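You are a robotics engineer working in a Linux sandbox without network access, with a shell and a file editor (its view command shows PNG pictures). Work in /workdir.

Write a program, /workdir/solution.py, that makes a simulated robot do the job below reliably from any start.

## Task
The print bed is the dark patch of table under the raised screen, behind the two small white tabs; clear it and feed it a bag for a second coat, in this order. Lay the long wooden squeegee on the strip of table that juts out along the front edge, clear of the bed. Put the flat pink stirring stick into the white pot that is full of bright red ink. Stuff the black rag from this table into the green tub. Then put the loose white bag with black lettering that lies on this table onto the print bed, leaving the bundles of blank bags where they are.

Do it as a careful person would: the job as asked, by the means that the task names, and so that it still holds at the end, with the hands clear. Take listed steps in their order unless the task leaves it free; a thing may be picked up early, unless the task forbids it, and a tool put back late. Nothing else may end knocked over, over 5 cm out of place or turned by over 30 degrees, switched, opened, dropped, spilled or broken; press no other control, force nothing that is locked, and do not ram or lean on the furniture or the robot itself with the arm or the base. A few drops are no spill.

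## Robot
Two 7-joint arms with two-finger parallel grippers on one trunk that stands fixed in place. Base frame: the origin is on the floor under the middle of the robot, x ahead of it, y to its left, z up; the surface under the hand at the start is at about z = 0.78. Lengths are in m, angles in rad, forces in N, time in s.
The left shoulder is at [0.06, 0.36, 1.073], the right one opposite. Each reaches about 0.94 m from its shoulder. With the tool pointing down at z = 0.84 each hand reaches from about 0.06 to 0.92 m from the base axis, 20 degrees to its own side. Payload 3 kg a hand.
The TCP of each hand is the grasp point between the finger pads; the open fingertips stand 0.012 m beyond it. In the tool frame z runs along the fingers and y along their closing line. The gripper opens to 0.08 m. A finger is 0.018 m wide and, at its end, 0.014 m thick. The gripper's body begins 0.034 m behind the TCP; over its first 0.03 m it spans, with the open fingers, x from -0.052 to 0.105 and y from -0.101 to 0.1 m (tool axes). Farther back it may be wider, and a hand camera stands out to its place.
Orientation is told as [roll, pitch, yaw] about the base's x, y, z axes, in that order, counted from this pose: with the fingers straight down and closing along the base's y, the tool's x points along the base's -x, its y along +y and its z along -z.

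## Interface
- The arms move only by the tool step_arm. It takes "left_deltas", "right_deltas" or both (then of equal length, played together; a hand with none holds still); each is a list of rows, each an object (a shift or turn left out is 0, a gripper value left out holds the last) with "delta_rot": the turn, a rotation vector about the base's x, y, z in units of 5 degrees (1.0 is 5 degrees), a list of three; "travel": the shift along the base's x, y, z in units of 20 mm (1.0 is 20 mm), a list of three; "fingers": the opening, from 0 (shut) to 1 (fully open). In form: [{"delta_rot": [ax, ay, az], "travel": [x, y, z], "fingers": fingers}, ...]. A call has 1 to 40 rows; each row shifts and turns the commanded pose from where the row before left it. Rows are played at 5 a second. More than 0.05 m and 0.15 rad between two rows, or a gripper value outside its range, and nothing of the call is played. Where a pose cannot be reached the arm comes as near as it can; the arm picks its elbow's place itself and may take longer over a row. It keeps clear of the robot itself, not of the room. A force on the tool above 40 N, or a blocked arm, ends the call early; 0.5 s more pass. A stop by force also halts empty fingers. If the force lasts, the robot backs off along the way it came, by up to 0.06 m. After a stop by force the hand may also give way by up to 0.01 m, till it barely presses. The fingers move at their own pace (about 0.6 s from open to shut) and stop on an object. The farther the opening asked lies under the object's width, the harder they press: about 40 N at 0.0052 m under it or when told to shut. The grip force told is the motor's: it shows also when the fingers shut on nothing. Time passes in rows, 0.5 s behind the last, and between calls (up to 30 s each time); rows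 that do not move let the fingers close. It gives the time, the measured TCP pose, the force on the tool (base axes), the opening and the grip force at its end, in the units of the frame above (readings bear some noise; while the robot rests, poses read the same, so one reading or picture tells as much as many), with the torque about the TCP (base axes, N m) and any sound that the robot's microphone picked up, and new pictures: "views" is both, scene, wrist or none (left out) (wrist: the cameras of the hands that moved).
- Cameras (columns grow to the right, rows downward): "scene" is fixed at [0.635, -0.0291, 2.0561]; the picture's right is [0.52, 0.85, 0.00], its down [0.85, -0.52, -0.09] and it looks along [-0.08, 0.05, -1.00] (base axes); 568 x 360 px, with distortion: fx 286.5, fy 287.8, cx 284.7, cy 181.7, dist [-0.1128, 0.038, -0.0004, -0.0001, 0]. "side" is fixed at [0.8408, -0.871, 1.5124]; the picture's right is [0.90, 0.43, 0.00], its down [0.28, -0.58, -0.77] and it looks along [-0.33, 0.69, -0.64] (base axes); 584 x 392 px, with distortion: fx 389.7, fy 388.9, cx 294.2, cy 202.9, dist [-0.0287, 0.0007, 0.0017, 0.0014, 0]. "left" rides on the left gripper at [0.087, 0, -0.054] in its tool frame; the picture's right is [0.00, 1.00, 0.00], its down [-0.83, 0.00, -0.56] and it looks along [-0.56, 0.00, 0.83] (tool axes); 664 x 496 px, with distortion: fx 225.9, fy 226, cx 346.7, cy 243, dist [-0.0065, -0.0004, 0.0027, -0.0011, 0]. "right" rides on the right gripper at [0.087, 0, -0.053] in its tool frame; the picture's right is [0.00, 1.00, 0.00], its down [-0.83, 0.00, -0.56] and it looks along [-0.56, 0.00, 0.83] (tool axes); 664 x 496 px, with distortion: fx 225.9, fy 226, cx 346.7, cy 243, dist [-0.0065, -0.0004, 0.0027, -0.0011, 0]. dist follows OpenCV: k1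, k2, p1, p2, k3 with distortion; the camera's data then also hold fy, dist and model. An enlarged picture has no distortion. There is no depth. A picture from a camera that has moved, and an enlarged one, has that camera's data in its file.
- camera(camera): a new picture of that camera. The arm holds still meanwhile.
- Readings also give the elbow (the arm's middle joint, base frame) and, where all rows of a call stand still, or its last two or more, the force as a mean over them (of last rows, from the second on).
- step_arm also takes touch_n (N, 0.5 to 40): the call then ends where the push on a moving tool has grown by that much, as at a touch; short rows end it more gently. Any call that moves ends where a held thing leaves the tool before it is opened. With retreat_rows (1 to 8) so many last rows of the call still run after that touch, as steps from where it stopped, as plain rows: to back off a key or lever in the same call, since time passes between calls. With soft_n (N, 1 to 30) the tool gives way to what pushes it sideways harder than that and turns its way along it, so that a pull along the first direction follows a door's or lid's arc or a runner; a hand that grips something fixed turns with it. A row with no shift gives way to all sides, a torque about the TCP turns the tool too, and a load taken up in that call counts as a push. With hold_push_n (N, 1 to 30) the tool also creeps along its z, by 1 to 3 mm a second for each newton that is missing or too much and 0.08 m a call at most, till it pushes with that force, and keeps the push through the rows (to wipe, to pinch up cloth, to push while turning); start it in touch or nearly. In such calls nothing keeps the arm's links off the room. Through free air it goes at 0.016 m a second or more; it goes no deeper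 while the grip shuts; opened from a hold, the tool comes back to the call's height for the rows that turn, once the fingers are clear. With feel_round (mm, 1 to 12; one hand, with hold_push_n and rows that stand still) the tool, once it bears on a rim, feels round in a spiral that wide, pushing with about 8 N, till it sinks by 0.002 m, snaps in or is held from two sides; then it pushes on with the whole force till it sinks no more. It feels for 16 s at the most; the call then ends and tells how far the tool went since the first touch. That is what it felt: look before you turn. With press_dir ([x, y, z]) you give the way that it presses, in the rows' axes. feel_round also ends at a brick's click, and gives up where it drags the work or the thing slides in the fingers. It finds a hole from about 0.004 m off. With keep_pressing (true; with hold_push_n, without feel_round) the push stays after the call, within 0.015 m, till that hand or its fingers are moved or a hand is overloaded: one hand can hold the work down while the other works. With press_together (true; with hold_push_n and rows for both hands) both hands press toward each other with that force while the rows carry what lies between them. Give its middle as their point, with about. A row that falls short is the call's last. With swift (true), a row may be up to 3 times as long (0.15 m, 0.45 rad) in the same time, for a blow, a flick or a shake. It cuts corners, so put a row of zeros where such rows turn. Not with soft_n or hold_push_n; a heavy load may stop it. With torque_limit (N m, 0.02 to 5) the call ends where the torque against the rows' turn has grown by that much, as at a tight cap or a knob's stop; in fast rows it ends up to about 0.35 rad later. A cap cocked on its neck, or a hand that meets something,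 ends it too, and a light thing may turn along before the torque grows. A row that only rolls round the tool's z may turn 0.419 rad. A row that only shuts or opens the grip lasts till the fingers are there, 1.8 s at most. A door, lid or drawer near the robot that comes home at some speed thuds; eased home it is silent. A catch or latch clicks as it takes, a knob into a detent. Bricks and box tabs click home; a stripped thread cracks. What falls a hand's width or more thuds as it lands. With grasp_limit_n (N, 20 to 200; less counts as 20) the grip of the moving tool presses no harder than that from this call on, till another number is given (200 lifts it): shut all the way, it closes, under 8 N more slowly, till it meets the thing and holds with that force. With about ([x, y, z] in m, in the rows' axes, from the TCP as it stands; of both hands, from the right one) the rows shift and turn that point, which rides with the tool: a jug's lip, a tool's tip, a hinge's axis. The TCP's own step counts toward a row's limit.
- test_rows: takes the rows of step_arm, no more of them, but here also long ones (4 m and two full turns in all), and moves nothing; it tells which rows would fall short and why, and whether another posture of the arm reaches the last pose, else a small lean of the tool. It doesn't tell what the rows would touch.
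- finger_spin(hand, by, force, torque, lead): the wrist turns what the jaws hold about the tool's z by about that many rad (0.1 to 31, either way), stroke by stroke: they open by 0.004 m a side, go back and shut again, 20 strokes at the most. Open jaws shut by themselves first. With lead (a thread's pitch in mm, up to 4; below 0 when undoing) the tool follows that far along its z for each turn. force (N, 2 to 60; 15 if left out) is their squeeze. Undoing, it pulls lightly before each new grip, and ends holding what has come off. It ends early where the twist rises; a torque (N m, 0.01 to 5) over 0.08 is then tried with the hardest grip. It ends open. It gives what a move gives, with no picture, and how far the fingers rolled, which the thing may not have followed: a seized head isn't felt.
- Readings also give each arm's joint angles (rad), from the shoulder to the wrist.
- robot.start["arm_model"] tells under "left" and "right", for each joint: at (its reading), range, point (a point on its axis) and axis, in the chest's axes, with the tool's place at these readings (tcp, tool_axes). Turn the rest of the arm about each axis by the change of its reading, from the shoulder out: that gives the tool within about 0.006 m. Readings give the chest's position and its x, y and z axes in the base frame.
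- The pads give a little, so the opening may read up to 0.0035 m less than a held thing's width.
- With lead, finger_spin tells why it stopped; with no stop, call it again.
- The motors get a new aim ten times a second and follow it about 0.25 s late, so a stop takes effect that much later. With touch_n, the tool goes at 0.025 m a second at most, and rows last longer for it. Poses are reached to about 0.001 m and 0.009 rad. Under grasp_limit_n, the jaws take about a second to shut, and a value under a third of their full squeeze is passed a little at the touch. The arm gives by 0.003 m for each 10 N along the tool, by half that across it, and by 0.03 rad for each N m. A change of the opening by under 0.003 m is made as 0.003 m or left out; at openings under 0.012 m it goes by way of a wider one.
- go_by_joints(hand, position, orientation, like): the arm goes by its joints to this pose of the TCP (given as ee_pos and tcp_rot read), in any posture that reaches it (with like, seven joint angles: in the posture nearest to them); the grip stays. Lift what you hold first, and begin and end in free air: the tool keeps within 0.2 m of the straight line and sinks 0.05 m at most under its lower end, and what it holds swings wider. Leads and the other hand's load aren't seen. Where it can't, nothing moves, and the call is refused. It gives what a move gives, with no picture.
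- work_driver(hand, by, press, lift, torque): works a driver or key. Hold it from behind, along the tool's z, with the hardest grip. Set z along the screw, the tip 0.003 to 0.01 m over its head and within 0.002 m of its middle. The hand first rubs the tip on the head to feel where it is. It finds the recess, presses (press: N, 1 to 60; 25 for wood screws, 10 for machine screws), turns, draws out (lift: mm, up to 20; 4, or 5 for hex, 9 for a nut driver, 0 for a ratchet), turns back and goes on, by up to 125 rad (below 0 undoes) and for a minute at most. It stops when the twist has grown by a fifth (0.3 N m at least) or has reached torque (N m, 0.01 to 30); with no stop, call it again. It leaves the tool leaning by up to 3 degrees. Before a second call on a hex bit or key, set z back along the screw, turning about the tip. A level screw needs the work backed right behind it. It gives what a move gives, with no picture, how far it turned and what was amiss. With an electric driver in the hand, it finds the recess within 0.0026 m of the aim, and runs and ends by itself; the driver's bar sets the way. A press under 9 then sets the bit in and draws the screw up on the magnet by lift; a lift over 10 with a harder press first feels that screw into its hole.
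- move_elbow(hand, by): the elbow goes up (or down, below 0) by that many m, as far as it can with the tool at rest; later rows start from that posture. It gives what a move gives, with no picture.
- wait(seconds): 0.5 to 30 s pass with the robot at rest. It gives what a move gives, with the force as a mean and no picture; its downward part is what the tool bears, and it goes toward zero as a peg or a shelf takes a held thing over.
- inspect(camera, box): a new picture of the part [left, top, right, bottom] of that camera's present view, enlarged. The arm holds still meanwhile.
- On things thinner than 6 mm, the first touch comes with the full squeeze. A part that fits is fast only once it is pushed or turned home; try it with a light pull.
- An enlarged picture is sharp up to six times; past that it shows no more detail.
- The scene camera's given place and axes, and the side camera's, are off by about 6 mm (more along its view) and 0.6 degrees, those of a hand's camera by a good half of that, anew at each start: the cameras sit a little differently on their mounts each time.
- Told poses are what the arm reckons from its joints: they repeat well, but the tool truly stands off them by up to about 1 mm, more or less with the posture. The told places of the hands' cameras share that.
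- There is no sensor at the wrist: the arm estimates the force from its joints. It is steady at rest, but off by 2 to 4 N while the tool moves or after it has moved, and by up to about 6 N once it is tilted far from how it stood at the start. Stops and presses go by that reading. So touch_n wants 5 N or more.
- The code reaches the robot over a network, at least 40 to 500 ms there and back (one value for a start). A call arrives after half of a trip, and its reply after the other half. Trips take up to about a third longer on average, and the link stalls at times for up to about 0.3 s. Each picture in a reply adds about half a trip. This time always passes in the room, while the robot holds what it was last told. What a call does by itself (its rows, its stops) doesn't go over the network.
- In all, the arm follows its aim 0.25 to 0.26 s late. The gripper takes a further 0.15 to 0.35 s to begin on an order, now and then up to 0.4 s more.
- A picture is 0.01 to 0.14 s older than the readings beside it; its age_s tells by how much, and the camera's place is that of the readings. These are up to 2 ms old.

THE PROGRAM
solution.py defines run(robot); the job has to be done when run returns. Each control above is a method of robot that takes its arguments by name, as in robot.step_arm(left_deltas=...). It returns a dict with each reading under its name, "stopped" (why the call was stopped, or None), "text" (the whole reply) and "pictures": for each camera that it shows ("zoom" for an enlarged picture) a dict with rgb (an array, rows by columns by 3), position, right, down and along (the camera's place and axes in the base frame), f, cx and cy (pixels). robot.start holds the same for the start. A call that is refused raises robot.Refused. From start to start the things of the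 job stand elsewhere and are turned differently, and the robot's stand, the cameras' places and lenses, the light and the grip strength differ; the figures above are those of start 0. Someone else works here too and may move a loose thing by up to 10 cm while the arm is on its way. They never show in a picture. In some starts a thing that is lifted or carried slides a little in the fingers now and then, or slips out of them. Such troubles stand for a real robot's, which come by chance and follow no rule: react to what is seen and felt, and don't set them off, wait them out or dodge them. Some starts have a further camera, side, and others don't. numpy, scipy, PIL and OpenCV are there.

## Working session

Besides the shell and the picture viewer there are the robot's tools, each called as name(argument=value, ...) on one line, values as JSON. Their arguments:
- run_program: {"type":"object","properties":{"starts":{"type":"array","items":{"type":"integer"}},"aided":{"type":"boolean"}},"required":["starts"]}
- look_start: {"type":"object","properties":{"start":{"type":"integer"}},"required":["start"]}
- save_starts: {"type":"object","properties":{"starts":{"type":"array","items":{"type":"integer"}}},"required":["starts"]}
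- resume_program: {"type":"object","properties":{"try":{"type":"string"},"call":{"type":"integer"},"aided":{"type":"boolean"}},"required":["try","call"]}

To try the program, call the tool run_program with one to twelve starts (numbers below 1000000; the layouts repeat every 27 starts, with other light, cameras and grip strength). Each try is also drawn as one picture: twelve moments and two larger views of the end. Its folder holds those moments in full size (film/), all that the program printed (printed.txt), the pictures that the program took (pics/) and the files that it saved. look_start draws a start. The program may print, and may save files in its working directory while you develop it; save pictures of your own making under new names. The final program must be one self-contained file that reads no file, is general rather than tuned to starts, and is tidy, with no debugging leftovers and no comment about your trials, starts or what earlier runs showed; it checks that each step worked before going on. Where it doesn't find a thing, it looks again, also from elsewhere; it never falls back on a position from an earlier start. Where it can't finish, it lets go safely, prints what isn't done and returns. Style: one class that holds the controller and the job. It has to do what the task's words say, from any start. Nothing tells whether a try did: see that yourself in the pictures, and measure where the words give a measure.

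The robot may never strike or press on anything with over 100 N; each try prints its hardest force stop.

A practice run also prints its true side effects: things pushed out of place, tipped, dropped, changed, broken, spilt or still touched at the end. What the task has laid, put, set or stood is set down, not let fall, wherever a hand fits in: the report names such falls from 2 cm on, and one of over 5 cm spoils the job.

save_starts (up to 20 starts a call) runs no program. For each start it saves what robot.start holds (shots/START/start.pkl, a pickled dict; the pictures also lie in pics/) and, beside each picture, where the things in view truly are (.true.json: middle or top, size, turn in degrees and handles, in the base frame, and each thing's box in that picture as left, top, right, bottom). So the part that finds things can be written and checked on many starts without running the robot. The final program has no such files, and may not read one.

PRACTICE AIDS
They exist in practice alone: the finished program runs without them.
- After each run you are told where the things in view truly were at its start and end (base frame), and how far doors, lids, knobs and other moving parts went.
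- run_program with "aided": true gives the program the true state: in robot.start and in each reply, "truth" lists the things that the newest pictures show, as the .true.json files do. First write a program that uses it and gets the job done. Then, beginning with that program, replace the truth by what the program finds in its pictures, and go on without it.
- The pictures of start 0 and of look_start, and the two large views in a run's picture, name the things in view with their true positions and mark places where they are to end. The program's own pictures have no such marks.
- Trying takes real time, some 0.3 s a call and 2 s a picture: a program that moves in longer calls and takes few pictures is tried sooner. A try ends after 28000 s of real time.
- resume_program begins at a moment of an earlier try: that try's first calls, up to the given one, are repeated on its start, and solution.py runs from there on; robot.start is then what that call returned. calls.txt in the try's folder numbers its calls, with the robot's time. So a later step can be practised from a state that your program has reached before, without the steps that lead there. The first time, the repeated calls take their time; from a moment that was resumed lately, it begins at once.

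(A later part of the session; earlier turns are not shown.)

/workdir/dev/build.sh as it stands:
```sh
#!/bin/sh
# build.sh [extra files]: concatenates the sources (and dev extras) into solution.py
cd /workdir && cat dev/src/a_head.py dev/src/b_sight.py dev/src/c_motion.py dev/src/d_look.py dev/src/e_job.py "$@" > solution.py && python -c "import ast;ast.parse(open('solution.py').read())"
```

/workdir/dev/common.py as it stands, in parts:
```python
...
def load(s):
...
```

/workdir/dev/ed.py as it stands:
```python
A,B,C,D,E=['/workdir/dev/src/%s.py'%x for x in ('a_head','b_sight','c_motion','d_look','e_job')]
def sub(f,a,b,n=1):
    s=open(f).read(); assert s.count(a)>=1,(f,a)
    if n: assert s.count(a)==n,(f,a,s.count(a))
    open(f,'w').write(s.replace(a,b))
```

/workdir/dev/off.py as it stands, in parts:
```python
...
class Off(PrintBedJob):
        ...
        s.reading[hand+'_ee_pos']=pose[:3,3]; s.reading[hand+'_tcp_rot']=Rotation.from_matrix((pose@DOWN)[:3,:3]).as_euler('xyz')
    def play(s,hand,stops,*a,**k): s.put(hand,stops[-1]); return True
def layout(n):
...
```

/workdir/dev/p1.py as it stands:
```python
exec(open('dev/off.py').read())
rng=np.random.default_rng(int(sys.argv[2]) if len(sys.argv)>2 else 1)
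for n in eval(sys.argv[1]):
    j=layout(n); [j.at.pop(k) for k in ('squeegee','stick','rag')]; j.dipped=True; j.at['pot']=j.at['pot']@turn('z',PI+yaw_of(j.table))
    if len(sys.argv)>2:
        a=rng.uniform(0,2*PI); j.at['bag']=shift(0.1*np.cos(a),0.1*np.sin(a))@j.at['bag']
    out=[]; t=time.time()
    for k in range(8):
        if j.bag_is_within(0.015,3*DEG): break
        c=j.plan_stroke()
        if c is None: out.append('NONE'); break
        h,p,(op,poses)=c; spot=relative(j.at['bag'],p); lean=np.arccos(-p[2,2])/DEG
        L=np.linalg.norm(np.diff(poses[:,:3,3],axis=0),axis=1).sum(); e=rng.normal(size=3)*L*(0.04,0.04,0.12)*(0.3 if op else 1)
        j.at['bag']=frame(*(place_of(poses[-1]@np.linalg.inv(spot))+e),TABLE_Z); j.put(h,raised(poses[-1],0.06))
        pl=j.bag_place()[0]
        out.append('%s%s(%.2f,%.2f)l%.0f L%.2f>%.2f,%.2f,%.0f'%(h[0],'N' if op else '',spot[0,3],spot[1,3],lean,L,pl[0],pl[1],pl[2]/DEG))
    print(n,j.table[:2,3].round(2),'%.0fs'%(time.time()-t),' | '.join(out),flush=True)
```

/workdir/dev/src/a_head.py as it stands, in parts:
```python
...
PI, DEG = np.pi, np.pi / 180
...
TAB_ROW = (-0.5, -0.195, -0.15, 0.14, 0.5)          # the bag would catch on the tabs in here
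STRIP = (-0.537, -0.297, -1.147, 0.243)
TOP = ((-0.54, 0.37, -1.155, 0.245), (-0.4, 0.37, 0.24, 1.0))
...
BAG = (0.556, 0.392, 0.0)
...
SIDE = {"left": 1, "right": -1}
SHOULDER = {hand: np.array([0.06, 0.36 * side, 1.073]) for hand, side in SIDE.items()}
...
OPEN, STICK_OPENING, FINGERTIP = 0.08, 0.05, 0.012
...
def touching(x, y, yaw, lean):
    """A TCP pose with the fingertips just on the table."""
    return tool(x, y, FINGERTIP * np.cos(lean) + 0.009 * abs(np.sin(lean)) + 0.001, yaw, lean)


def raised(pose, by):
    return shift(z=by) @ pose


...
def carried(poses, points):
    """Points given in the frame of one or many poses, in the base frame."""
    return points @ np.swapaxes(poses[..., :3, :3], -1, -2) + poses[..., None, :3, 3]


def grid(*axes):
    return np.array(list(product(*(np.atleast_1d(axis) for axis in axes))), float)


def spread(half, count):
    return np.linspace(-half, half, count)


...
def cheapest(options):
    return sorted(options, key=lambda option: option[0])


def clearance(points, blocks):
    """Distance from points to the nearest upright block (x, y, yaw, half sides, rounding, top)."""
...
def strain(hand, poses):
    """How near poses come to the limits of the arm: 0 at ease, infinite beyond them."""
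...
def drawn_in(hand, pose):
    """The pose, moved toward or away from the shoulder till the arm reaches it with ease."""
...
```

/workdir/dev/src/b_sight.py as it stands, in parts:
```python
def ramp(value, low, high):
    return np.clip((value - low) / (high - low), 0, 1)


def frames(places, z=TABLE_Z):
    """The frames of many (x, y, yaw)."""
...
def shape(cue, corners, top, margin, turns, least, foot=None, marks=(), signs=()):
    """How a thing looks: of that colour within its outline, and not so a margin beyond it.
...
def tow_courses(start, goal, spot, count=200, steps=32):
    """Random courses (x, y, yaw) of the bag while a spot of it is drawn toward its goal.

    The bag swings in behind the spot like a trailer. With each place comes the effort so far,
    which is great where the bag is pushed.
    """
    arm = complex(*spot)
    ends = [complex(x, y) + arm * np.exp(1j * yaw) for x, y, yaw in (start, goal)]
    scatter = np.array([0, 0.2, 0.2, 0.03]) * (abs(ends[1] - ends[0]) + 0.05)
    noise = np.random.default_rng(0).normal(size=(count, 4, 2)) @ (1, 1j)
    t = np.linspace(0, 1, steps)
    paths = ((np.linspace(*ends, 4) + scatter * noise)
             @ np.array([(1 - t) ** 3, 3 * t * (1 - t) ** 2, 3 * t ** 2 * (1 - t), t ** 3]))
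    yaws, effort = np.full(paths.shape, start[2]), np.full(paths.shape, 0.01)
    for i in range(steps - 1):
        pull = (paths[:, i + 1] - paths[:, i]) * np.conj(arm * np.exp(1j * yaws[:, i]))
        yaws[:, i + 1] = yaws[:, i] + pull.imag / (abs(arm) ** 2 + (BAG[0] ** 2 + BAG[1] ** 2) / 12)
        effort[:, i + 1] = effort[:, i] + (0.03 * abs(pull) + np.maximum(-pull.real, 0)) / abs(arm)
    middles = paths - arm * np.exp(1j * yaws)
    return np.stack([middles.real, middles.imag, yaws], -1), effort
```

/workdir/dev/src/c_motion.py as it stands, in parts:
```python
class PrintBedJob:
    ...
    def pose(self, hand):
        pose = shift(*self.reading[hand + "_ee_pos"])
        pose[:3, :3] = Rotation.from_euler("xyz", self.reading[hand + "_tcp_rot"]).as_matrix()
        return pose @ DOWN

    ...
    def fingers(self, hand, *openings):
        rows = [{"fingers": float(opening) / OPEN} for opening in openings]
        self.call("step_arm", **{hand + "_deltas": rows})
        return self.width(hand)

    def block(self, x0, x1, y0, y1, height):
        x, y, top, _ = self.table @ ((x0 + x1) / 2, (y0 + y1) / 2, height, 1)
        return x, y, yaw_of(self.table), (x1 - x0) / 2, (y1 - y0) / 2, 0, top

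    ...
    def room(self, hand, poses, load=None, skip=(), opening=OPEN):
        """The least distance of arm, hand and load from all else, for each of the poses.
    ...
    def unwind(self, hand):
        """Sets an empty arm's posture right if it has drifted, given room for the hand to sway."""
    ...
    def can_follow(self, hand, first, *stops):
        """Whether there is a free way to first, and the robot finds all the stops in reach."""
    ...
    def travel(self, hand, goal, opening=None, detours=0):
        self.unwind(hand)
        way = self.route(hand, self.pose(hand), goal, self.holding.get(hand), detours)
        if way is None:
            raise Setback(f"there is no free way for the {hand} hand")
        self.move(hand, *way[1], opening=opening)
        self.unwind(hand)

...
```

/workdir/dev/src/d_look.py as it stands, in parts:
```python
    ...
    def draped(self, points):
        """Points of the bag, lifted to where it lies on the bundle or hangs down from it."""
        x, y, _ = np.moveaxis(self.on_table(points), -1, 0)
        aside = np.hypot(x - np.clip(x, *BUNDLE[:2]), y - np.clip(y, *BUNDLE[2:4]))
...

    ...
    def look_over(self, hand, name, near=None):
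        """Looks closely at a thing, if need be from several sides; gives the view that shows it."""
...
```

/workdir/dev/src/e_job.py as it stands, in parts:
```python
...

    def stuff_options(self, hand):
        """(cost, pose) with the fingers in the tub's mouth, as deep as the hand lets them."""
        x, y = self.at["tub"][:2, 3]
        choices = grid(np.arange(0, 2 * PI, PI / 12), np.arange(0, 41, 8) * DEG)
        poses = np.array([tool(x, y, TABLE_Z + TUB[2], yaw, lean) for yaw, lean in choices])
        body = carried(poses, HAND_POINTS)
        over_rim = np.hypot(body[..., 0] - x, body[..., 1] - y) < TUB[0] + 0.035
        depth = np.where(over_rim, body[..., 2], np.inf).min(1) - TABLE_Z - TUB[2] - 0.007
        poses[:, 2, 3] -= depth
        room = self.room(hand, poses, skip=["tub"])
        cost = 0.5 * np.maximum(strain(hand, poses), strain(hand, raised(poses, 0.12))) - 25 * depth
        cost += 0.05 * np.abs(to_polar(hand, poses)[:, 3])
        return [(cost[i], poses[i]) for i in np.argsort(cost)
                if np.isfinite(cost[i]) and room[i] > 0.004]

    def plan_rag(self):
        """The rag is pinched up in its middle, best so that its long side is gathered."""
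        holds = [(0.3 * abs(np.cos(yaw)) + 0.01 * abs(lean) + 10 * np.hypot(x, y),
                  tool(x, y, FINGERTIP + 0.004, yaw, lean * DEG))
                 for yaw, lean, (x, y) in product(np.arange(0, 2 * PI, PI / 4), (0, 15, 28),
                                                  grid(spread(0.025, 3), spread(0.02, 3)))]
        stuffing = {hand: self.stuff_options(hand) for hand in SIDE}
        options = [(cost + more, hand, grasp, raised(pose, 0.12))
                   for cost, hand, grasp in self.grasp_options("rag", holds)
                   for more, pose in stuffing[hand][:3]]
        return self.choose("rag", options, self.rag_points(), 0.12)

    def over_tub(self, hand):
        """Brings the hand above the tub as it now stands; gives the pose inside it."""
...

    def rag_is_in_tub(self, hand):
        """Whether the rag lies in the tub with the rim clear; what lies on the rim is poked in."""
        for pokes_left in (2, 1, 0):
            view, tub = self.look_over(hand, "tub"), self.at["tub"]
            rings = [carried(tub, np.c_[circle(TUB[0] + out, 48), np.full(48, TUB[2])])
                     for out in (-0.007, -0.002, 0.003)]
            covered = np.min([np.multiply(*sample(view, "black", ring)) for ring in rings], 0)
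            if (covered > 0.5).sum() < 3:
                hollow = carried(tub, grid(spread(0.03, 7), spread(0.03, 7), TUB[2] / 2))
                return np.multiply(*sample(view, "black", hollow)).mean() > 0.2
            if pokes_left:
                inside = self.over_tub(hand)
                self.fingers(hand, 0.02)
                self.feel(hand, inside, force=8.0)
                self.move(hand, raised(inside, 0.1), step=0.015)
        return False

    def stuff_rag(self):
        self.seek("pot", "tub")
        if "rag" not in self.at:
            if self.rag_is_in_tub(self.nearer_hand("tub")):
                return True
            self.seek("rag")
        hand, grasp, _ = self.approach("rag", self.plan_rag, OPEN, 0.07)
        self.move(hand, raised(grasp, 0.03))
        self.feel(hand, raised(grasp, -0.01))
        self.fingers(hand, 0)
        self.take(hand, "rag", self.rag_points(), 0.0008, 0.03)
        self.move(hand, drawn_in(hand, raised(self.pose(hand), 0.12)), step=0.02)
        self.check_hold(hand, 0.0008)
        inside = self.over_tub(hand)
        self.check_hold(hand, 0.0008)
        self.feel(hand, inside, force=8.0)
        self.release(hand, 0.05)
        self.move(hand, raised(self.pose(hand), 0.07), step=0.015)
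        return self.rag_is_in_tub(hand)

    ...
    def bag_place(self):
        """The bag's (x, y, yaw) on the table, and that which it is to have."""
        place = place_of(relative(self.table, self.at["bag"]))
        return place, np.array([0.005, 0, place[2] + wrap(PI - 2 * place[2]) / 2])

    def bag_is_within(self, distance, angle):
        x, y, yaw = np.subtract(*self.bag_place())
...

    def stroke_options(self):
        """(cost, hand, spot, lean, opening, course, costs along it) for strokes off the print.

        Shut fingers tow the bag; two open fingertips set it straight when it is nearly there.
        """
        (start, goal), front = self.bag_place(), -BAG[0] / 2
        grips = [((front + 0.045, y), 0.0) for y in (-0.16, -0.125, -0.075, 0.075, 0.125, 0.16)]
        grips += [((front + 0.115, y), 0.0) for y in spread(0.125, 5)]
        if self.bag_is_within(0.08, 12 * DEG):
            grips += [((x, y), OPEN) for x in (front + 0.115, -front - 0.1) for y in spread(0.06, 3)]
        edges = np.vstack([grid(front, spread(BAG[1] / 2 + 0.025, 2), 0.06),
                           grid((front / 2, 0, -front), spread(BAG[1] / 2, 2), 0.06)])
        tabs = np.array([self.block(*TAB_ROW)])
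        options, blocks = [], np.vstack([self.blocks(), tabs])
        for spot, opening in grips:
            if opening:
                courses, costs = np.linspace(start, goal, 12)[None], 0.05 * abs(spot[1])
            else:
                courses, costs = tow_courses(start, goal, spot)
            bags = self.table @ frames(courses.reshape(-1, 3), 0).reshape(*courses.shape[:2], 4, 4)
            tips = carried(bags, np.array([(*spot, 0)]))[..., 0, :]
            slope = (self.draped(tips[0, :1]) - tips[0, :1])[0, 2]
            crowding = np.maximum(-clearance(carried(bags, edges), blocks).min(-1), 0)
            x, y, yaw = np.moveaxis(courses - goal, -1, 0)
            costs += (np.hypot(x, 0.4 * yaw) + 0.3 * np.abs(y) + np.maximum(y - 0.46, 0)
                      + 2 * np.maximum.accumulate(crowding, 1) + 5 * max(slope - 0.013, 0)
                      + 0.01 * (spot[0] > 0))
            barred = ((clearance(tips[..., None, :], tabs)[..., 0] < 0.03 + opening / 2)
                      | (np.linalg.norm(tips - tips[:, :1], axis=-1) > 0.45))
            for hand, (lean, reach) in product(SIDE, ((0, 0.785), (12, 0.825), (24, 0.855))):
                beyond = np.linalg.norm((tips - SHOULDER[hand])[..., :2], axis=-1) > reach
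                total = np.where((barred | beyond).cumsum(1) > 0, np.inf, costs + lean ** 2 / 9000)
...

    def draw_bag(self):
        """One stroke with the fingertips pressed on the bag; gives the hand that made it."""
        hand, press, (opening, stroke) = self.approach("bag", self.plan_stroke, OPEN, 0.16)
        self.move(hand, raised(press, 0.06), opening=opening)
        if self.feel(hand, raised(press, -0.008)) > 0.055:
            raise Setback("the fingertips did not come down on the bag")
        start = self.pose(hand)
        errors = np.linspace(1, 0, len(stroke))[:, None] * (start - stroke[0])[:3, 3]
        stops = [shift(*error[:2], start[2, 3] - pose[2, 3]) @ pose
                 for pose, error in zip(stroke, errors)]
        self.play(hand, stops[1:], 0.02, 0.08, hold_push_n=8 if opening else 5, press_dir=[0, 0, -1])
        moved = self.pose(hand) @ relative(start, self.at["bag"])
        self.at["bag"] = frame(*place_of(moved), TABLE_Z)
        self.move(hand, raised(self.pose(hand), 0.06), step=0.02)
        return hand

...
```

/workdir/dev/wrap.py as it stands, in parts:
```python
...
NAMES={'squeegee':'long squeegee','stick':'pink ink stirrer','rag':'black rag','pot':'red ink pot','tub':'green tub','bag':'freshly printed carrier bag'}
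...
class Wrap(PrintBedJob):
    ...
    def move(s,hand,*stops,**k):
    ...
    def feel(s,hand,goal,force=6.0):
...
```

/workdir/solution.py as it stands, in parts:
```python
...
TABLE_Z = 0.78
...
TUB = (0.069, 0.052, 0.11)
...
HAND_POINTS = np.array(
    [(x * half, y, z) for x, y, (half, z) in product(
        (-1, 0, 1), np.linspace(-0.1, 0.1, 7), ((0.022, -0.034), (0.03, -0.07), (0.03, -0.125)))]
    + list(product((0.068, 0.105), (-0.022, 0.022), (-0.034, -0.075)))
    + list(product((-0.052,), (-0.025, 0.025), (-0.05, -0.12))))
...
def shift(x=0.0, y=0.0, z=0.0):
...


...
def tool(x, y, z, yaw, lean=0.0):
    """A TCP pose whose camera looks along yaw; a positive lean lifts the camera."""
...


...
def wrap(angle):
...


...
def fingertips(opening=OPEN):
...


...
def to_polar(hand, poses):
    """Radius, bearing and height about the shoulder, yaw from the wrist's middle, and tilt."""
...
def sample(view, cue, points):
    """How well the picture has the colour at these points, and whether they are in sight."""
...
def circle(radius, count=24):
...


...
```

```bash
cd /workdir/dev && cat > /tmp/e.py <<'EOF'
from ed import *
sub('/workdir/dev/off.py',"    def play(s,hand,stops","    def unwind(s,hand): pass\n    def play(s,hand,stops")
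sub(E,'''            if opening:
                courses, costs = np.linspace(start, goal, 12)[None], 0.05 * abs(spot[1])
            else:
                courses, costs = tow_courses(start, goal, spot)
''','''            aim = goal + (0 if opening else 0.025, 0, 0)
            if opening:
                courses, costs = np.linspace(start, aim, 12)[None], 0.05 * abs(spot[1])
            else:
                courses, costs = tow_courses(start, aim, spot)
''')
sub(E,"np.moveaxis(courses - goal, -1, 0)","np.moveaxis(courses - aim, -1, 0)")
sub(E,'''        Shut fingers tow the bag; two open fingertips set it straight when it is nearly there.
''','''        Shut fingers tow the bag, wide of the tabs; two open fingertips set it straight when it
        is nearly there.
''')
sub(E,"np.array([0.005, 0, place[2] + wrap","np.array([0.003, 0, place[2] + wrap")
sub(B,"np.full(paths.shape, 0.01)","np.full(paths.shape, 0.03)")
EOF
PYTHONPATH=. python /tmp/e.py && cd .. && python dev/p1.py "range(27)"
```

```text
0 [ 0.74 -0.09] 2s l(-0.23,0.12)l0 L0.30>0.02,0.46,92 | l(-0.16,0.00)l12 L0.26>0.01,0.21,91 | r(-0.16,-0.00)l0 L0.21>0.02,0.01,91 | rN(-0.16,0.00)l0 L0.02>0.00,0.00,90
1 [ 0.74 -0.14] 2s l(-0.23,0.13)l0 L0.30>0.01,0.45,90 | r(-0.16,0.00)l24 L0.45>0.05,0.00,91 | rN(-0.16,-0.00)l0 L0.05>0.00,-0.00,90
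2 [ 0.74 -0.09] 2s l(-0.23,0.12)l0 L0.30>0.01,0.46,93 | l(-0.16,0.00)l12 L0.27>-0.01,0.18,91 | r(-0.23,-0.08)l0 L0.17>0.03,0.03,89 | rN(-0.16,0.00)l0 L0.03>0.00,-0.00,90
3 [ 0.74 -0.09] 2s l(-0.23,0.12)l0 L0.30>0.04,0.45,93 | l(-0.16,0.00)l12 L0.25>0.03,0.19,90 | r(-0.16,-0.00)l0 L0.19>0.03,-0.01,89 | rN(-0.16,0.00)l0 L0.03>0.00,-0.00,90
4 [ 0.79 -0.14] 2s l(-0.23,0.12)l0 L0.30>0.02,0.45,90 | l(-0.16,0.00)l12 L0.11>0.02,0.34,91 | r(-0.23,0.07)l0 L0.34>-0.02,0.02,100 | rN(-0.16,-0.00)l0 L0.02>0.00,-0.00,90
5 [ 0.79 -0.14] 2s l(-0.23,0.12)l0 L0.30>0.02,0.43,91 | l(-0.16,0.00)l12 L0.09>0.02,0.34,91 | r(-0.16,-0.00)l24 L0.34>0.01,0.00,89
6 [ 0.74 -0.19] 2s l(-0.23,0.13)l0 L0.30>0.02,0.46,88 | r(-0.16,0.00)l24 L0.43>0.03,0.04,89 | rN(-0.16,0.00)l0 L0.05>0.00,0.00,90
7 [ 0.74 -0.09] 2s l(-0.23,0.12)l0 L0.30>0.03,0.44,88 | l(-0.16,0.00)l12 L0.25>0.03,0.19,91 | r(-0.16,0.00)l0 L0.20>0.03,-0.01,88 | rN(-0.16,-0.00)l0 L0.03>0.00,0.00,90
8 [ 0.79 -0.14] 2s l(-0.23,0.12)l0 L0.30>0.02,0.45,92 | l(-0.16,0.00)l12 L0.12>0.02,0.34,91 | r(-0.16,0.00)l24 L0.34>0.03,0.01,85 | rN(-0.16,0.00)l0 L0.02>0.00,0.00,90
9 [ 0.74 -0.09] 2s l(-0.23,0.12)l0 L0.30>0.02,0.44,93 | l(-0.16,0.00)l12 L0.24>0.02,0.21,93 | r(-0.16,0.00)l0 L0.22>0.03,-0.01,88 | rN(-0.16,-0.00)l0 L0.02>0.00,-0.00,90
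10 [0.73 0.46] 2s l(-0.23,-0.13)l0 L0.33>0.07,0.33,85 | l(-0.23,0.07)l0 L0.31>0.01,0.04,92 | lN(-0.16,0.06)l0 L0.04>0.00,-0.00,90
11 [ 0.74 -0.09] 2s l(-0.23,0.12)l0 L0.30>0.03,0.43,86 | l(-0.16,0.00)l12 L0.22>0.04,0.24,87 | r(-0.16,0.00)l12 L0.23>0.03,0.01,88 | rN(-0.16,0.00)l0 L0.02>0.00,-0.00,90
12 [ 0.74 -0.19] 2s l(-0.23,0.13)l0 L0.30>0.01,0.45,91 | r(-0.16,0.00)l24 L0.45>0.02,-0.00,88 | rN(-0.16,0.00)l0 L0.01>0.00,-0.00,90
13 [ 0.79 -0.14] 2s l(-0.23,0.12)l0 L0.30>0.03,0.45,91 | l(-0.16,0.00)l12 L0.10>0.03,0.35,90 | r(-0.23,0.07)l0 L0.36>-0.00,0.01,96 | rN(-0.16,0.00)l0 L0.02>0.00,-0.00,90
14 [ 0.79 -0.09] 2s l(-0.23,0.13)l0 L0.30>0.01,0.44,95 | l(-0.16,0.00)l12 L0.17>0.00,0.28,90 | r(-0.23,0.07)l0 L0.31>-0.01,0.02,97 | rN(-0.16,0.00)l0 L0.02>0.00,0.00,90
15 [0.74 0.01] 2s l(-0.23,0.12)l0 L0.30>0.02,0.47,92 | l(-0.16,0.00)l12 L0.36>0.02,0.11,90 | r(-0.16,-0.00)l0 L0.11>0.03,0.00,90 | rN(-0.16,0.00)l0 L0.02>0.00,0.00,90
16 [ 0.79 -0.14] 2s l(-0.23,0.12)l0 L0.30>0.00,0.45,94 | l(-0.16,0.00)l12 L0.12>0.01,0.33,93 | r(-0.16,0.00)l24 L0.34>0.06,0.01,88 | rN(-0.16,0.06)l0 L0.06>0.00,0.00,90
17 [ 0.74 -0.19] 2s l(-0.23,0.13)l0 L0.30>0.02,0.44,94 | r(-0.16,0.00)l24 L0.44>0.04,-0.05,90 | rN(-0.16,0.00)l0 L0.06>0.00,0.00,90
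18 [ 0.74 -0.14] 2s l(-0.23,0.13)l0 L0.30>0.02,0.43,95 | l(-0.16,0.00)l12 L0.18>0.03,0.24,92 | r(-0.16,0.00)l0 L0.24>0.02,-0.00,88 | rN(-0.16,-0.00)l0 L0.01>0.00,-0.00,90
19 [ 0.79 -0.14] 2s l(-0.23,0.12)l0 L0.30>0.02,0.44,91 | l(-0.16,-0.00)l12 L0.09>0.02,0.35,90 | r(-0.23,0.07)l0 L0.37>-0.01,-0.00,101 | rN(-0.16,0.00)l0 L0.02>0.00,-0.00,90
20 [ 0.74 -0.09] 2s l(-0.23,0.12)l0 L0.30>0.01,0.45,90 | l(-0.16,0.00)l12 L0.26>0.02,0.18,91 | r(-0.16,0.00)l0 L0.19>0.01,-0.01,91
21 [ 0.74 -0.09] 2s l(-0.23,0.12)l0 L0.30>0.02,0.44,87 | l(-0.16,0.00)l12 L0.24>0.04,0.21,88 | r(-0.16,0.00)l0 L0.22>0.04,-0.01,87 | rN(-0.16,-0.00)l0 L0.03>0.00,-0.00,90
22 [0.74 0.01] 3s l(-0.23,0.12)l0 L0.30>-0.00,0.47,90 | l(-0.16,0.00)l12 L0.40>-0.01,0.09,88 | r(-0.23,-0.07)l0 L0.10>0.02,-0.00,89 | rN(-0.16,-0.00)l0 L0.02>0.00,-0.00,90
23 [ 0.79 -0.19] 2s l(-0.23,0.13)l0 L0.30>0.01,0.44,91 | r(-0.23,0.08)l0 L0.45>-0.00,-0.00,101 | rN(-0.16,0.00)l0 L0.03>0.00,-0.00,90
24 [ 0.74 -0.19] 2s l(-0.23,0.13)l0 L0.30>0.02,0.43,91 | r(-0.16,0.00)l24 L0.43>0.02,0.01,88 | rN(-0.16,0.00)l0 L0.02>0.00,0.00,90
25 [0.74 0.11] 2s l(-0.23,0.12)l0 L0.30>0.05,0.44,90 | l(-0.16,0.00)l12 L0.43>0.05,0.01,83 | rN(-0.16,0.00)l0 L0.03>0.00,0.00,90
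26 [ 0.84 -0.14] 4s l(-0.23,0.12)l0 L0.30>0.01,0.45,89 | l(-0.16,0.06)l0 L0.01>0.02,0.44,91 | l(-0.23,0.08)l0 L0.00>0.02,0.44,91 | l(-0.16,0.06)l12 L0.00>0.02,0.44,91 | l(-0.23,0.13)l0 L0.00>0.01,0.44,91 | l(-0.16,0.06)l12 L0.00>0.02,0.44,91 | l(-0.23,0.08)l12 L0.00>0.01,0.44,91 | l(-0.16,0.06)l12 L0.00>0.01,0.43,91
```

```bash
cd /workdir/dev && python - <<'EOF'
from ed import *
s=open(E).read()
a=s.index("    def stroke_options(self):"); b=s.index("    def draw_bag(self):")
s=s[:a]+'''    def bag_grips(self):
        """(spot, opening, step between the hand's yaws) to press on, all well off the wet print.

        Shut fingertips tow the bag like a trailer; open ones also hold its heading.
        """
        front = -BAG[0] / 2
        grips = [((front + 0.045, y), 0.0, PI / 6) for y in (-0.16, -0.125, -0.075, 0.075, 0.125, 0.16)]
        grips += [((front + 0.115, y), 0.0, PI / 6) for y in spread(0.125, 5)]
        grips += [((front + 0.115, y), OPEN, PI) for y in spread(0.06, 3)]
        grips += [((front + 0.09, y), OPEN, PI / 6) for y in spread(0.12, 2)]
        if self.bag_is_within(0.08, 12 * DEG):
            grips += [((-front - 0.1, y), OPEN, PI / 6) for y in spread(0.12, 3)]
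        return grips

    def stroke_options(self):
        """(cost, hand, grip, lean, course, costs along it); the bag is led wide of the tabs."""
        start, goal = self.bag_place()
        edges = np.vstack([grid(-BAG[0] / 2, spread(BAG[1] / 2 + 0.025, 2), 0.06),
                           grid(BAG[0] * np.array([-0.25, 0, 0.5]), spread(BAG[1] / 2, 2), 0.06)])
        tabs = np.array([self.block(*TAB_ROW)])
        options, blocks = [], np.vstack([self.blocks(), tabs])
        for grip in self.bag_grips():
            spot, opening, _ = grip
            if opening:
                courses, costs = slide_course(start, goal, spot)
            else:
                courses, costs = tow_courses(start, goal + (LANE, 0, 0), spot)
            bags = self.table @ frames(courses.reshape(-1, 3), 0).reshape(*courses.shape[:2], 4, 4)
            tips = carried(bags, np.array([(*spot, 0)]))[..., 0, :]
            slope = (self.draped(tips[0, :1]) - tips[0, :1])[0, 2]
            crowding = np.maximum(-clearance(carried(bags, edges), blocks).min(-1), 0)
            x, y, yaw = np.moveaxis(courses - goal, -1, 0)
            costs += (np.hypot(x - LANE * ramp(y, 0, 0.1), 0.4 * yaw) + 0.4 * np.abs(y)
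                      + np.maximum(y - 0.46, 0) + 2 * np.maximum.accumulate(crowding, 1)
                      + 5 * max(slope - (0 if opening else 0.013), 0) + 0.01 * (spot[0] > 0))
            barred = clearance(tips, tabs) < 0.03 + opening / 2
            for hand, (lean, reach) in product(SIDE, ((0, 0.785), (12, 0.825), (24, 0.855))):
                beyond = np.linalg.norm((tips - SHOULDER[hand])[..., :2], axis=-1) > reach
                total = np.where((barred | beyond).cumsum(1) > 0, np.inf, costs + lean ** 2 / 9000)
                best = np.argmin(total.min(1))
                if total[best].min() < total[best, 0] - 0.005:
                    options.append((total.min(), hand, grip, lean * DEG, bags[best], total[best]))
        return cheapest(options)

    def plan_stroke(self):
        """The hand, where it presses, and the (opening, poses) with which it gains the most."""
        strokes = []
        for _, hand, (spot, opening, step), lean, course, costs in self.stroke_options()[:20]:
            for yaw in np.arange(0, 2 * PI, step):
                poses = course @ touching(*spot, yaw, lean)
                tension = np.maximum.accumulate(strain(hand, poses))
                if np.isfinite(tension[1]):
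                    blocked = (self.room(hand, poses, opening=opening) < 0.003).cumsum() > 0
                    total = np.where(blocked, np.inf, costs + 0.004 * tension)
                    if total.min() < total[0] - 0.005:
                        strokes.append((total.min(), hand, opening, poses[:np.argmin(total) + 1]))
        for _, hand, opening, poses in cheapest(strokes)[:12]:
            if self.can_follow(hand, drawn_in(hand, raised(poses[0], 0.16)), *poses[::4], poses[-1]):
                return hand, poses[0], (opening, poses)
        return None

'''+s[b:]
open(E,'w').write(s)
sub(A,'''STRIP = (''','''LANE = 0.025                                        # so it is led in this much farther back
STRIP = (''')
s=open(B).read().rstrip('\n')+'''


def slide_course(start, goal, spot, steps=32):
    """The same for a bag that keeps to the hand's heading: one course, straight along its lane."""
    share = np.linspace(0, 1, steps)
    course = np.linspace(start, goal, steps)
    lane = LANE * ramp(course[:, 1], 0.02, 0.12)
    early = np.minimum(share * max(np.hypot(*(goal - start)[:2]) / 0.12, 1), 1)
    course[:, 0] = start[0] + early * (goal[0] + lane - start[0])
    course[:, 2] = start[2] + early * (goal[2] - start[2])
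    twist = np.abs(course[:, 2] - start[2])
    return course[None], (0.05 * abs(spot[1]) + 3 * np.maximum(twist - 12 * DEG, 0))[None]


'''
open(B,'w').write(s)
EOF
cd .. && python dev/p1.py "range(27)"
```

```text
0 [ 0.74 -0.09] 1s l(-0.23,0.12)l0 L0.30>0.02,0.46,92 | rN(-0.19,0.12)l12 L0.46>-0.00,0.00,90
1 [ 0.74 -0.14] 1s l(-0.23,0.13)l0 L0.30>0.01,0.45,92 | rN(-0.19,0.12)l0 L0.45>0.00,0.00,91
2 [ 0.74 -0.09] 1s l(-0.23,0.12)l0 L0.30>0.01,0.45,90 | rN(-0.19,0.12)l0 L0.45>0.01,0.00,90
3 [ 0.74 -0.09] 1s l(-0.23,0.12)l0 L0.30>0.01,0.44,91 | rN(-0.19,0.12)l0 L0.45>0.00,0.01,91
4 [ 0.79 -0.14] 1s l(-0.23,0.12)l0 L0.30>-0.02,0.42,91 | rN(-0.19,0.12)l0 L0.43>0.00,0.00,90
5 [ 0.79 -0.14] 1s l(-0.23,0.12)l0 L0.30>0.04,0.43,90 | rN(-0.19,0.12)l12 L0.44>0.01,0.00,91
6 [ 0.74 -0.19] 1s l(-0.23,0.13)l0 L0.30>0.01,0.43,92 | rN(-0.16,0.06)l0 L0.43>0.00,-0.01,89
7 [ 0.74 -0.09] 1s l(-0.23,0.12)l0 L0.30>0.02,0.44,91 | rN(-0.19,0.12)l0 L0.44>0.00,0.00,90
8 [ 0.79 -0.14] 1s l(-0.23,0.12)l0 L0.30>0.02,0.46,92 | rN(-0.19,0.12)l12 L0.46>-0.00,0.00,90
9 [ 0.74 -0.09] 1s l(-0.23,0.12)l0 L0.30>0.03,0.43,93 | rN(-0.19,0.12)l12 L0.43>0.00,-0.01,90
10 [0.73 0.46] 1s l(-0.23,-0.13)l0 L0.33>0.08,0.34,81 | lN(-0.16,0.06)l0 L0.35>0.00,0.00,90
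11 [ 0.74 -0.09] 1s l(-0.23,0.12)l0 L0.30>0.02,0.46,88 | rN(-0.19,0.12)l12 L0.46>0.00,0.01,90
12 [ 0.74 -0.19] 1s l(-0.23,0.13)l0 L0.30>0.01,0.46,92 | rN(-0.19,0.12)l0 L0.46>0.01,-0.00,89
13 [ 0.79 -0.14] 1s l(-0.23,0.12)l0 L0.30>0.02,0.44,93 | rN(-0.19,0.12)l12 L0.44>0.00,-0.01,89
14 [ 0.79 -0.09] 1s l(-0.23,0.13)l0 L0.30>0.03,0.46,90 | rN(-0.19,0.12)l24 L0.46>0.00,0.00,90
15 [0.74 0.01] 1s l(-0.23,0.12)l0 L0.30>0.03,0.45,91 | lN(-0.19,0.12)l0 L0.45>0.00,0.01,88
16 [ 0.79 -0.14] 1s l(-0.23,0.12)l0 L0.30>0.01,0.45,88 | rN(-0.19,0.12)l12 L0.46>0.00,-0.00,91
17 [ 0.74 -0.19] 1s l(-0.23,0.13)l0 L0.30>0.01,0.46,94 | rN(-0.19,0.12)l0 L0.45>0.01,-0.00,89
18 [ 0.74 -0.14] 1s l(-0.23,0.13)l0 L0.30>0.04,0.45,90 | rN(-0.19,0.12)l0 L0.45>0.00,-0.00,91
19 [ 0.79 -0.14] 1s l(-0.23,0.12)l0 L0.30>0.02,0.45,90 | rN(-0.19,0.12)l12 L0.45>0.01,-0.01,91
20 [ 0.74 -0.09] 1s l(-0.23,0.12)l0 L0.30>0.03,0.43,86 | rN(-0.19,0.12)l0 L0.44>0.01,0.01,89
21 [ 0.74 -0.09] 1s l(-0.23,0.12)l0 L0.30>0.00,0.45,90 | rN(-0.19,0.12)l0 L0.46>0.00,-0.00,91
22 [0.74 0.01] 1s l(-0.23,0.12)l0 L0.30>0.01,0.45,91 | lN(-0.19,0.12)l0 L0.45>-0.00,-0.00,89
23 [ 0.79 -0.19] 1s l(-0.23,0.13)l0 L0.30>0.02,0.43,89 | rN(-0.19,0.12)l0 L0.44>0.01,-0.00,90
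24 [ 0.74 -0.19] 1s l(-0.23,0.13)l0 L0.30>0.02,0.44,91 | rN(-0.19,0.12)l0 L0.44>0.01,0.00,89
25 [0.74 0.11] 1s l(-0.23,0.12)l0 L0.30>0.03,0.44,89 | lN(-0.19,0.12)l0 L0.44>-0.00,-0.00,91
26 [ 0.84 -0.14] 1s l(-0.23,0.12)l0 L0.30>0.00,0.45,87 | rN(-0.19,0.12)l12 L0.46>0.00,0.01,90
```

```bash
cd /workdir/dev && cat > mk.py <<'EOF'
"""mk.py run logindex body.py : builds solution.py = program + wrapper + state of that log entry + body(j)"""
import sys,json,os
run,i,body=sys.argv[1],int(sys.argv[2]),sys.argv[3]
l=json.load(open(f'/workdir/runs/{run}/log.json'))[i-1]
open('/tmp/state.py','w').write(f'''
def run(robot):
    j=Wrap(robot); j.table=np.array({l['table']}); j.at={{k:np.array(v) for k,v in {l['prior']}.items()}}
    j.upright={l['upright']}; j.holding={{k:np.array(v) for k,v in {l['holding']}.items()}}; j.dipped={'stick' not in l['prior']}
    try: body(j)
    finally: print('real %.0fs, calls %d'%(time.time()-j.tt,j.n))
''')
os.system(f'/workdir/dev/build.sh dev/wrap.py /tmp/state.py {body}')
print('log entry',i,'is call',l['n'],l['what'])
EOF
cat > /tmp/e.py <<'EOF'
from ed import *
s=open(E).read()
a=s.index("    def stuff_options(self, hand):"); b=s.index("    def plan_rag(self):")
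s=s[:a]+'''    def stuff_options(self, hand):
        """(cost, pose) with the fingers in the tub's mouth, as deep as the hand lets them."""
        x, y = self.at["tub"][:2, 3]
        choices = grid(np.arange(0, 2 * PI, PI / 12), np.arange(0, 41, 8) * DEG)
        poses = np.array([tool(x, y, TABLE_Z + TUB[2], yaw, lean) for yaw, lean in choices])
        body = carried(poses, HAND_POINTS)
        over_rim = np.hypot(body[..., 0] - x, body[..., 1] - y) < TUB[0] + 0.05
        depth = np.where(over_rim, body[..., 2], np.inf).min(1) - TABLE_Z - TUB[2] - 0.007
        poses[:, 2, 3] -= depth
        room = self.room(hand, poses, skip=["tub"])
        cost = 0.5 * np.maximum(strain(hand, poses), strain(hand, raised(poses, 0.12))) - 25 * depth
        cost += 0.05 * np.abs(to_polar(hand, poses)[:, 3]) + 10 * np.maximum(0.03 - room, 0)
        return [(cost[i], poses[i]) for i in np.argsort(cost)
                if np.isfinite(cost[i]) and room[i] > 0.004]

'''+s[b:]
open(E,'w').write(s)
EOF
cat > x3.py <<'EOF'
def body(j):
    hand='right'
    def cover():
        view,tub=j.look_over(hand,'tub'),j.at['tub']
        rings = [carried(tub, np.c_[circle(TUB[0] + out, 48), np.full(48, TUB[2])]) for out in (-0.007, -0.002, 0.003)]
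        covered = np.min([np.multiply(*sample(view, "black", ring)) for ring in rings], 0)
        x=j.T[NAMES['rag']]; print('covered',(covered>.5).sum(),x['centre'],x['top_z'],j.T[NAMES['tub']]['centre'])
        return (covered>.5)@circle(1,48)@tub[:2,:2].T
    d=cover(); d/=np.linalg.norm(d); print(d)
    inside=j.over_tub(hand)
    top=inside.copy(); top[2,3]+=TABLE_Z+TUB[2]+0.003-carried(inside,fingertips(0))[:,2].min()
    out=shift(*(d*(TUB[0]+0.035)))@top
    print('room',j.room(hand,np.array([out,top]),skip=['tub'],opening=0))
    j.move(hand,raised(out,0.04),opening=0.0)
    j.feel(hand,out)
    j.feel(hand,top)
    j.move(hand,raised(top,0.06))
    cover()
EOF
python mk.py 017_start7 22 dev/x3.py; sed -n 98,103p ../runs/017_start7/calls.txt | cut -c1-150
```

```text
log entry 22 is call 100 stuff_rag/rag_is_in_tub/rag_is_in_tub/look_over/glance/view
98 174.9 s test_rows
99 176.1 s step_arm
100 176.2 s camera
101 176.3 s test_rows
102 176.5 s test_rows
103 177.4 s step_arm
```

resume_program(try="017_start7", call=100, aided=true)

```text
start 7: the program ran to its end; ended at 199 s after 16 calls; force stops 0; side effects: none; picture: runs/019_start7/film.png
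truly, at the start (base frame, m): long squeegee middle [0.846, 0.042, 0.821], turned -24.0 degrees; table front strip top [0.325, -0.545, 0.78], turned -90.0 degrees; pink ink stirrer middle [0.854, -0.097, 0.783], turned 172.0 degrees; red ink pot middle [0.243, -0.071, 0.828], turned -124.0 degrees; black rag middle [0.709, -0.282, 0.789], its own corners [[0.64, -0.334, 0.78], [0.773, -0.339, 0.78], [0.78, -0.218, 0.78], [0.628, -0.218, 0.784]], 72% lying open; green tub middle [0.314, -0.234, 0.835], turned 173.0 degrees; freshly printed carrier bag middle [0.713, 0.463, 0.812], its own corners [[0.742, 0.805, 0.819], [0.391, 0.38, 0.78], [0.681, 0.13, 0.78], [1.033, 0.545, 0.782]], 100% lying open; print bed top [0.742, -0.093, 0.78], turned -90.0 degrees; lid middle [0.727, -0.516, 1.008], turned 4.0 degrees
truly, at the end (base frame, m): long squeegee middle [0.278, -0.498, 0.79], turned -92.0 degrees; table front strip top [0.325, -0.545, 0.78], turned -90.0 degrees; pink ink stirrer middle [0.23, -0.082, 0.854], turned -136.0 degrees; red ink pot middle [0.243, -0.071, 0.828], turned -124.0 degrees; black rag middle [0.292, -0.247, 0.828], its own corners [[0.254, -0.286, 0.889], [0.268, -0.265, 0.787], [0.334, -0.264, 0.784], [0.285, -0.219, 0.785]], 18% lying open; green tub middle [0.314, -0.234, 0.835], turned 173.0 degrees; freshly printed carrier bag middle [0.713, 0.463, 0.812], its own corners [[0.742, 0.805, 0.819], [0.391, 0.38, 0.78], [0.681, 0.13, 0.78], [1.033, 0.545, 0.782]], 100% lying open; print bed top [0.742, -0.093, 0.78], turned -90.0 degrees
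truly, parts that move: printing screen turns from 0 (shut) to 100 (open) degrees: 100 at the start, 100 to 100 on the way, 100 at the end; right wing screw turns from 0 (shut) to 180 (open) degrees: -0 at the start, -0 to -0 on the way, -0 at the end
  [3 177s] note#1 right tub   moved 0.002 0 err [0.0, -0.006]
covered 3 [0.292, -0.247, 0.828] 0.899 [0.314, -0.234, 0.835]
[-0.8660254 -0.5      ]
  [7 178s] note#2 right tub   moved 0.001 0 err [-0.001, -0.005]
room [-0.00654229  0.03973551]
  [10 186s] feel short 0.0362 z 0.9438 F [1.1, -1.1, 0.1]
  [11 194s] feel short 0.0013 z 0.9064 F [1.0, -0.1, 1.0]
  [16 199s] note#3 right tub   moved 0.000 0 err [-0.0, -0.005]
covered 3 [0.292, -0.247, 0.828] 0.899 [0.314, -0.234, 0.835]
real 32s, calls 16
```

```bash
cd /workdir/dev && PYTHONPATH=. python /tmp/e.py && cat > x3.py <<'EOF'
def body(j):
    hand='right'
    def cover():
        view,tub=j.look_over(hand,'tub'),j.at['tub']
        rings = [carried(tub, np.c_[circle(TUB[0] + out, 48), np.full(48, TUB[2])]) for out in (-0.007, -0.002, 0.003)]
        covered = np.min([np.multiply(*sample(view, "black", ring)) for ring in rings], 0)
        x=j.T[NAMES['rag']]; print('covered',(covered>.5).sum(),x['centre'],x['top_z'],j.T[NAMES['tub']]['centre'])
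        return (covered>.5)@circle(1,48)@tub[:2,:2].T
    d=cover(); d/=np.linalg.norm(d); print(d)
    for c,inside in j.stuff_options(hand):
        print('%.2f'%c,np.round(inside[:3,1]@(*d,0),2),np.round(inside[2,3],3),np.round(np.arccos(-inside[2,2])/DEG))
        if abs(inside[:2,1]@d)<0.3: break
    near=shift(*(d*0.04))@inside
    j.travel(hand,raised(inside,0.06),opening=0.04)
    j.move(hand,raised(near,0.05))
    j.feel(hand,near,8)
    j.fingers(hand,0); print('width',j.fingers(hand,0))
    j.move(hand,shift(*(-d*0.02))@inside,step=0.01)
    j.fingers(hand,0.02,0.04,0.04,0.04)
    j.move(hand,raised(j.pose(hand),0.07),step=0.015)
    cover()
EOF
python mk.py 017_start7 22 dev/x3.py
```

```text
log entry 22 is call 100 stuff_rag/rag_is_in_tub/rag_is_in_tub/look_over/glance/view
```

resume_program(try="017_start7", call=100, aided=true)

```text
start 7: the program ran to its end; ended at 195 s after 15 calls; force stops 0; side effects: none; picture: runs/020_start7/film.png
truly, at the start (base frame, m): long squeegee middle [0.846, 0.042, 0.821], turned -24.0 degrees; table front strip top [0.325, -0.545, 0.78], turned -90.0 degrees; pink ink stirrer middle [0.854, -0.097, 0.783], turned 172.0 degrees; red ink pot middle [0.243, -0.071, 0.828], turned -124.0 degrees; black rag middle [0.709, -0.282, 0.789], its own corners [[0.64, -0.334, 0.78], [0.773, -0.339, 0.78], [0.78, -0.218, 0.78], [0.628, -0.218, 0.784]], 72% lying open; green tub middle [0.314, -0.234, 0.835], turned 173.0 degrees; freshly printed carrier bag middle [0.713, 0.463, 0.812], its own corners [[0.742, 0.805, 0.819], [0.391, 0.38, 0.78], [0.681, 0.13, 0.78], [1.033, 0.545, 0.782]], 100% lying open; print bed top [0.742, -0.093, 0.78], turned -90.0 degrees; lid middle [0.727, -0.516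, 1.008], turned 4.0 degrees
truly, at the end (base frame, m): long squeegee middle [0.278, -0.498, 0.79], turned -92.0 degrees; table front strip top [0.325, -0.545, 0.78], turned -90.0 degrees; pink ink stirrer middle [0.23, -0.082, 0.854], turned -136.0 degrees; red ink pot middle [0.243, -0.071, 0.828], turned -124.0 degrees; black rag middle [0.31, -0.229, 0.812], its own corners [[0.315, -0.295, 0.832], [0.363, -0.256, 0.784], [0.335, -0.255, 0.784], [0.285, -0.206, 0.786]], 22% lying open; green tub middle [0.312, -0.234, 0.835], turned 173.0 degrees; freshly printed carrier bag middle [0.713, 0.463, 0.812], its own corners [[0.742, 0.805, 0.819], [0.391, 0.38, 0.78], [0.681, 0.13, 0.78], [1.033, 0.545, 0.782]], 100% lying open; print bed top [0.742, -0.093, 0.78], turned -90.0 degrees
  [3 177s] note#1 right tub   moved 0.002 0 err [0.0, -0.006]
covered 3 [0.292, -0.247, 0.828] 0.899 [0.314, -0.234, 0.835]
[-0.8660254 -0.5      ]
0.04 0.26 0.882 32.0
  [7 186s] feel short 0.0140 z 0.8961 F [0.5, -0.3, 3.7]
width 0.0018
  [15 194s] note#2 right tub   moved 0.003 0 err [-0.0, -0.005]
covered 0 [0.31, -0.229, 0.812] 0.864 [0.312, -0.234, 0.835]
real 49s, calls 15
```

```bash
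cd /workdir/dev && python - <<'EOF'
from ed import *
s=open(E).read()
a=s.index("    def rag_is_in_tub(self, hand):"); b=s.index("    def stuff_rag(self):")
s=s[:a]+'''    def tuck_in(self, hand, way):
        """Pinches the rag where it hangs from the rim, on that side, and draws it off."""
        aside = shift(*0.04 * way)
        for _, inside in self.stuff_options(hand):
            near = aside @ inside
            if (abs(inside[:3, 1] @ way) < 0.4 and self.room(hand, near[None], skip=["tub"])[0] > 0
                    and self.can_follow(hand, raised(inside, 0.08), raised(near, 0.05), near)):
                self.travel(hand, raised(inside, 0.08), opening=0.04)
                self.move(hand, raised(near, 0.05))
                self.feel(hand, near, force=7.0)
                self.fingers(hand, 0)
                self.play(hand, [shift(*-0.05 * way) @ self.pose(hand)], 0.008, 0.03)
                self.fingers(hand, 0.02, 0.04, 0.04, 0.04)
                self.move(hand, raised(self.pose(hand), 0.07), step=0.015)
                return

    def rag_is_in_tub(self, hand):
        """Whether the rag lies in the tub; what has caught on the rim is tucked in first."""
        ways = np.c_[circle(1, 48), np.zeros(48)]
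        for tucks_left in (2, 1, 0):
            view, middle = self.look_over(hand, "tub"), self.at["tub"][:3, 3] + (0, 0, TUB[2])
            covered = np.min([np.multiply(*sample(view, "black", middle + (TUB[0] + out) * ways))
                              for out in (-0.007, -0.002, 0.003)], 0) > 0.5
            if covered.sum() < 2 or not tucks_left:
                break
            self.tuck_in(hand, ways[np.argmax(ways @ (covered @ ways))])
        hollow = middle + grid(spread(0.03, 7), spread(0.03, 7), -TUB[2] / 2)
        return covered.sum() < 6 and np.multiply(*sample(view, "black", hollow)).mean() > 0.2

'''+s[b:]
open(E,'w').write(s)
EOF
cd .. && dev/build.sh dev/wrap.py
```

```text
(no output)
```

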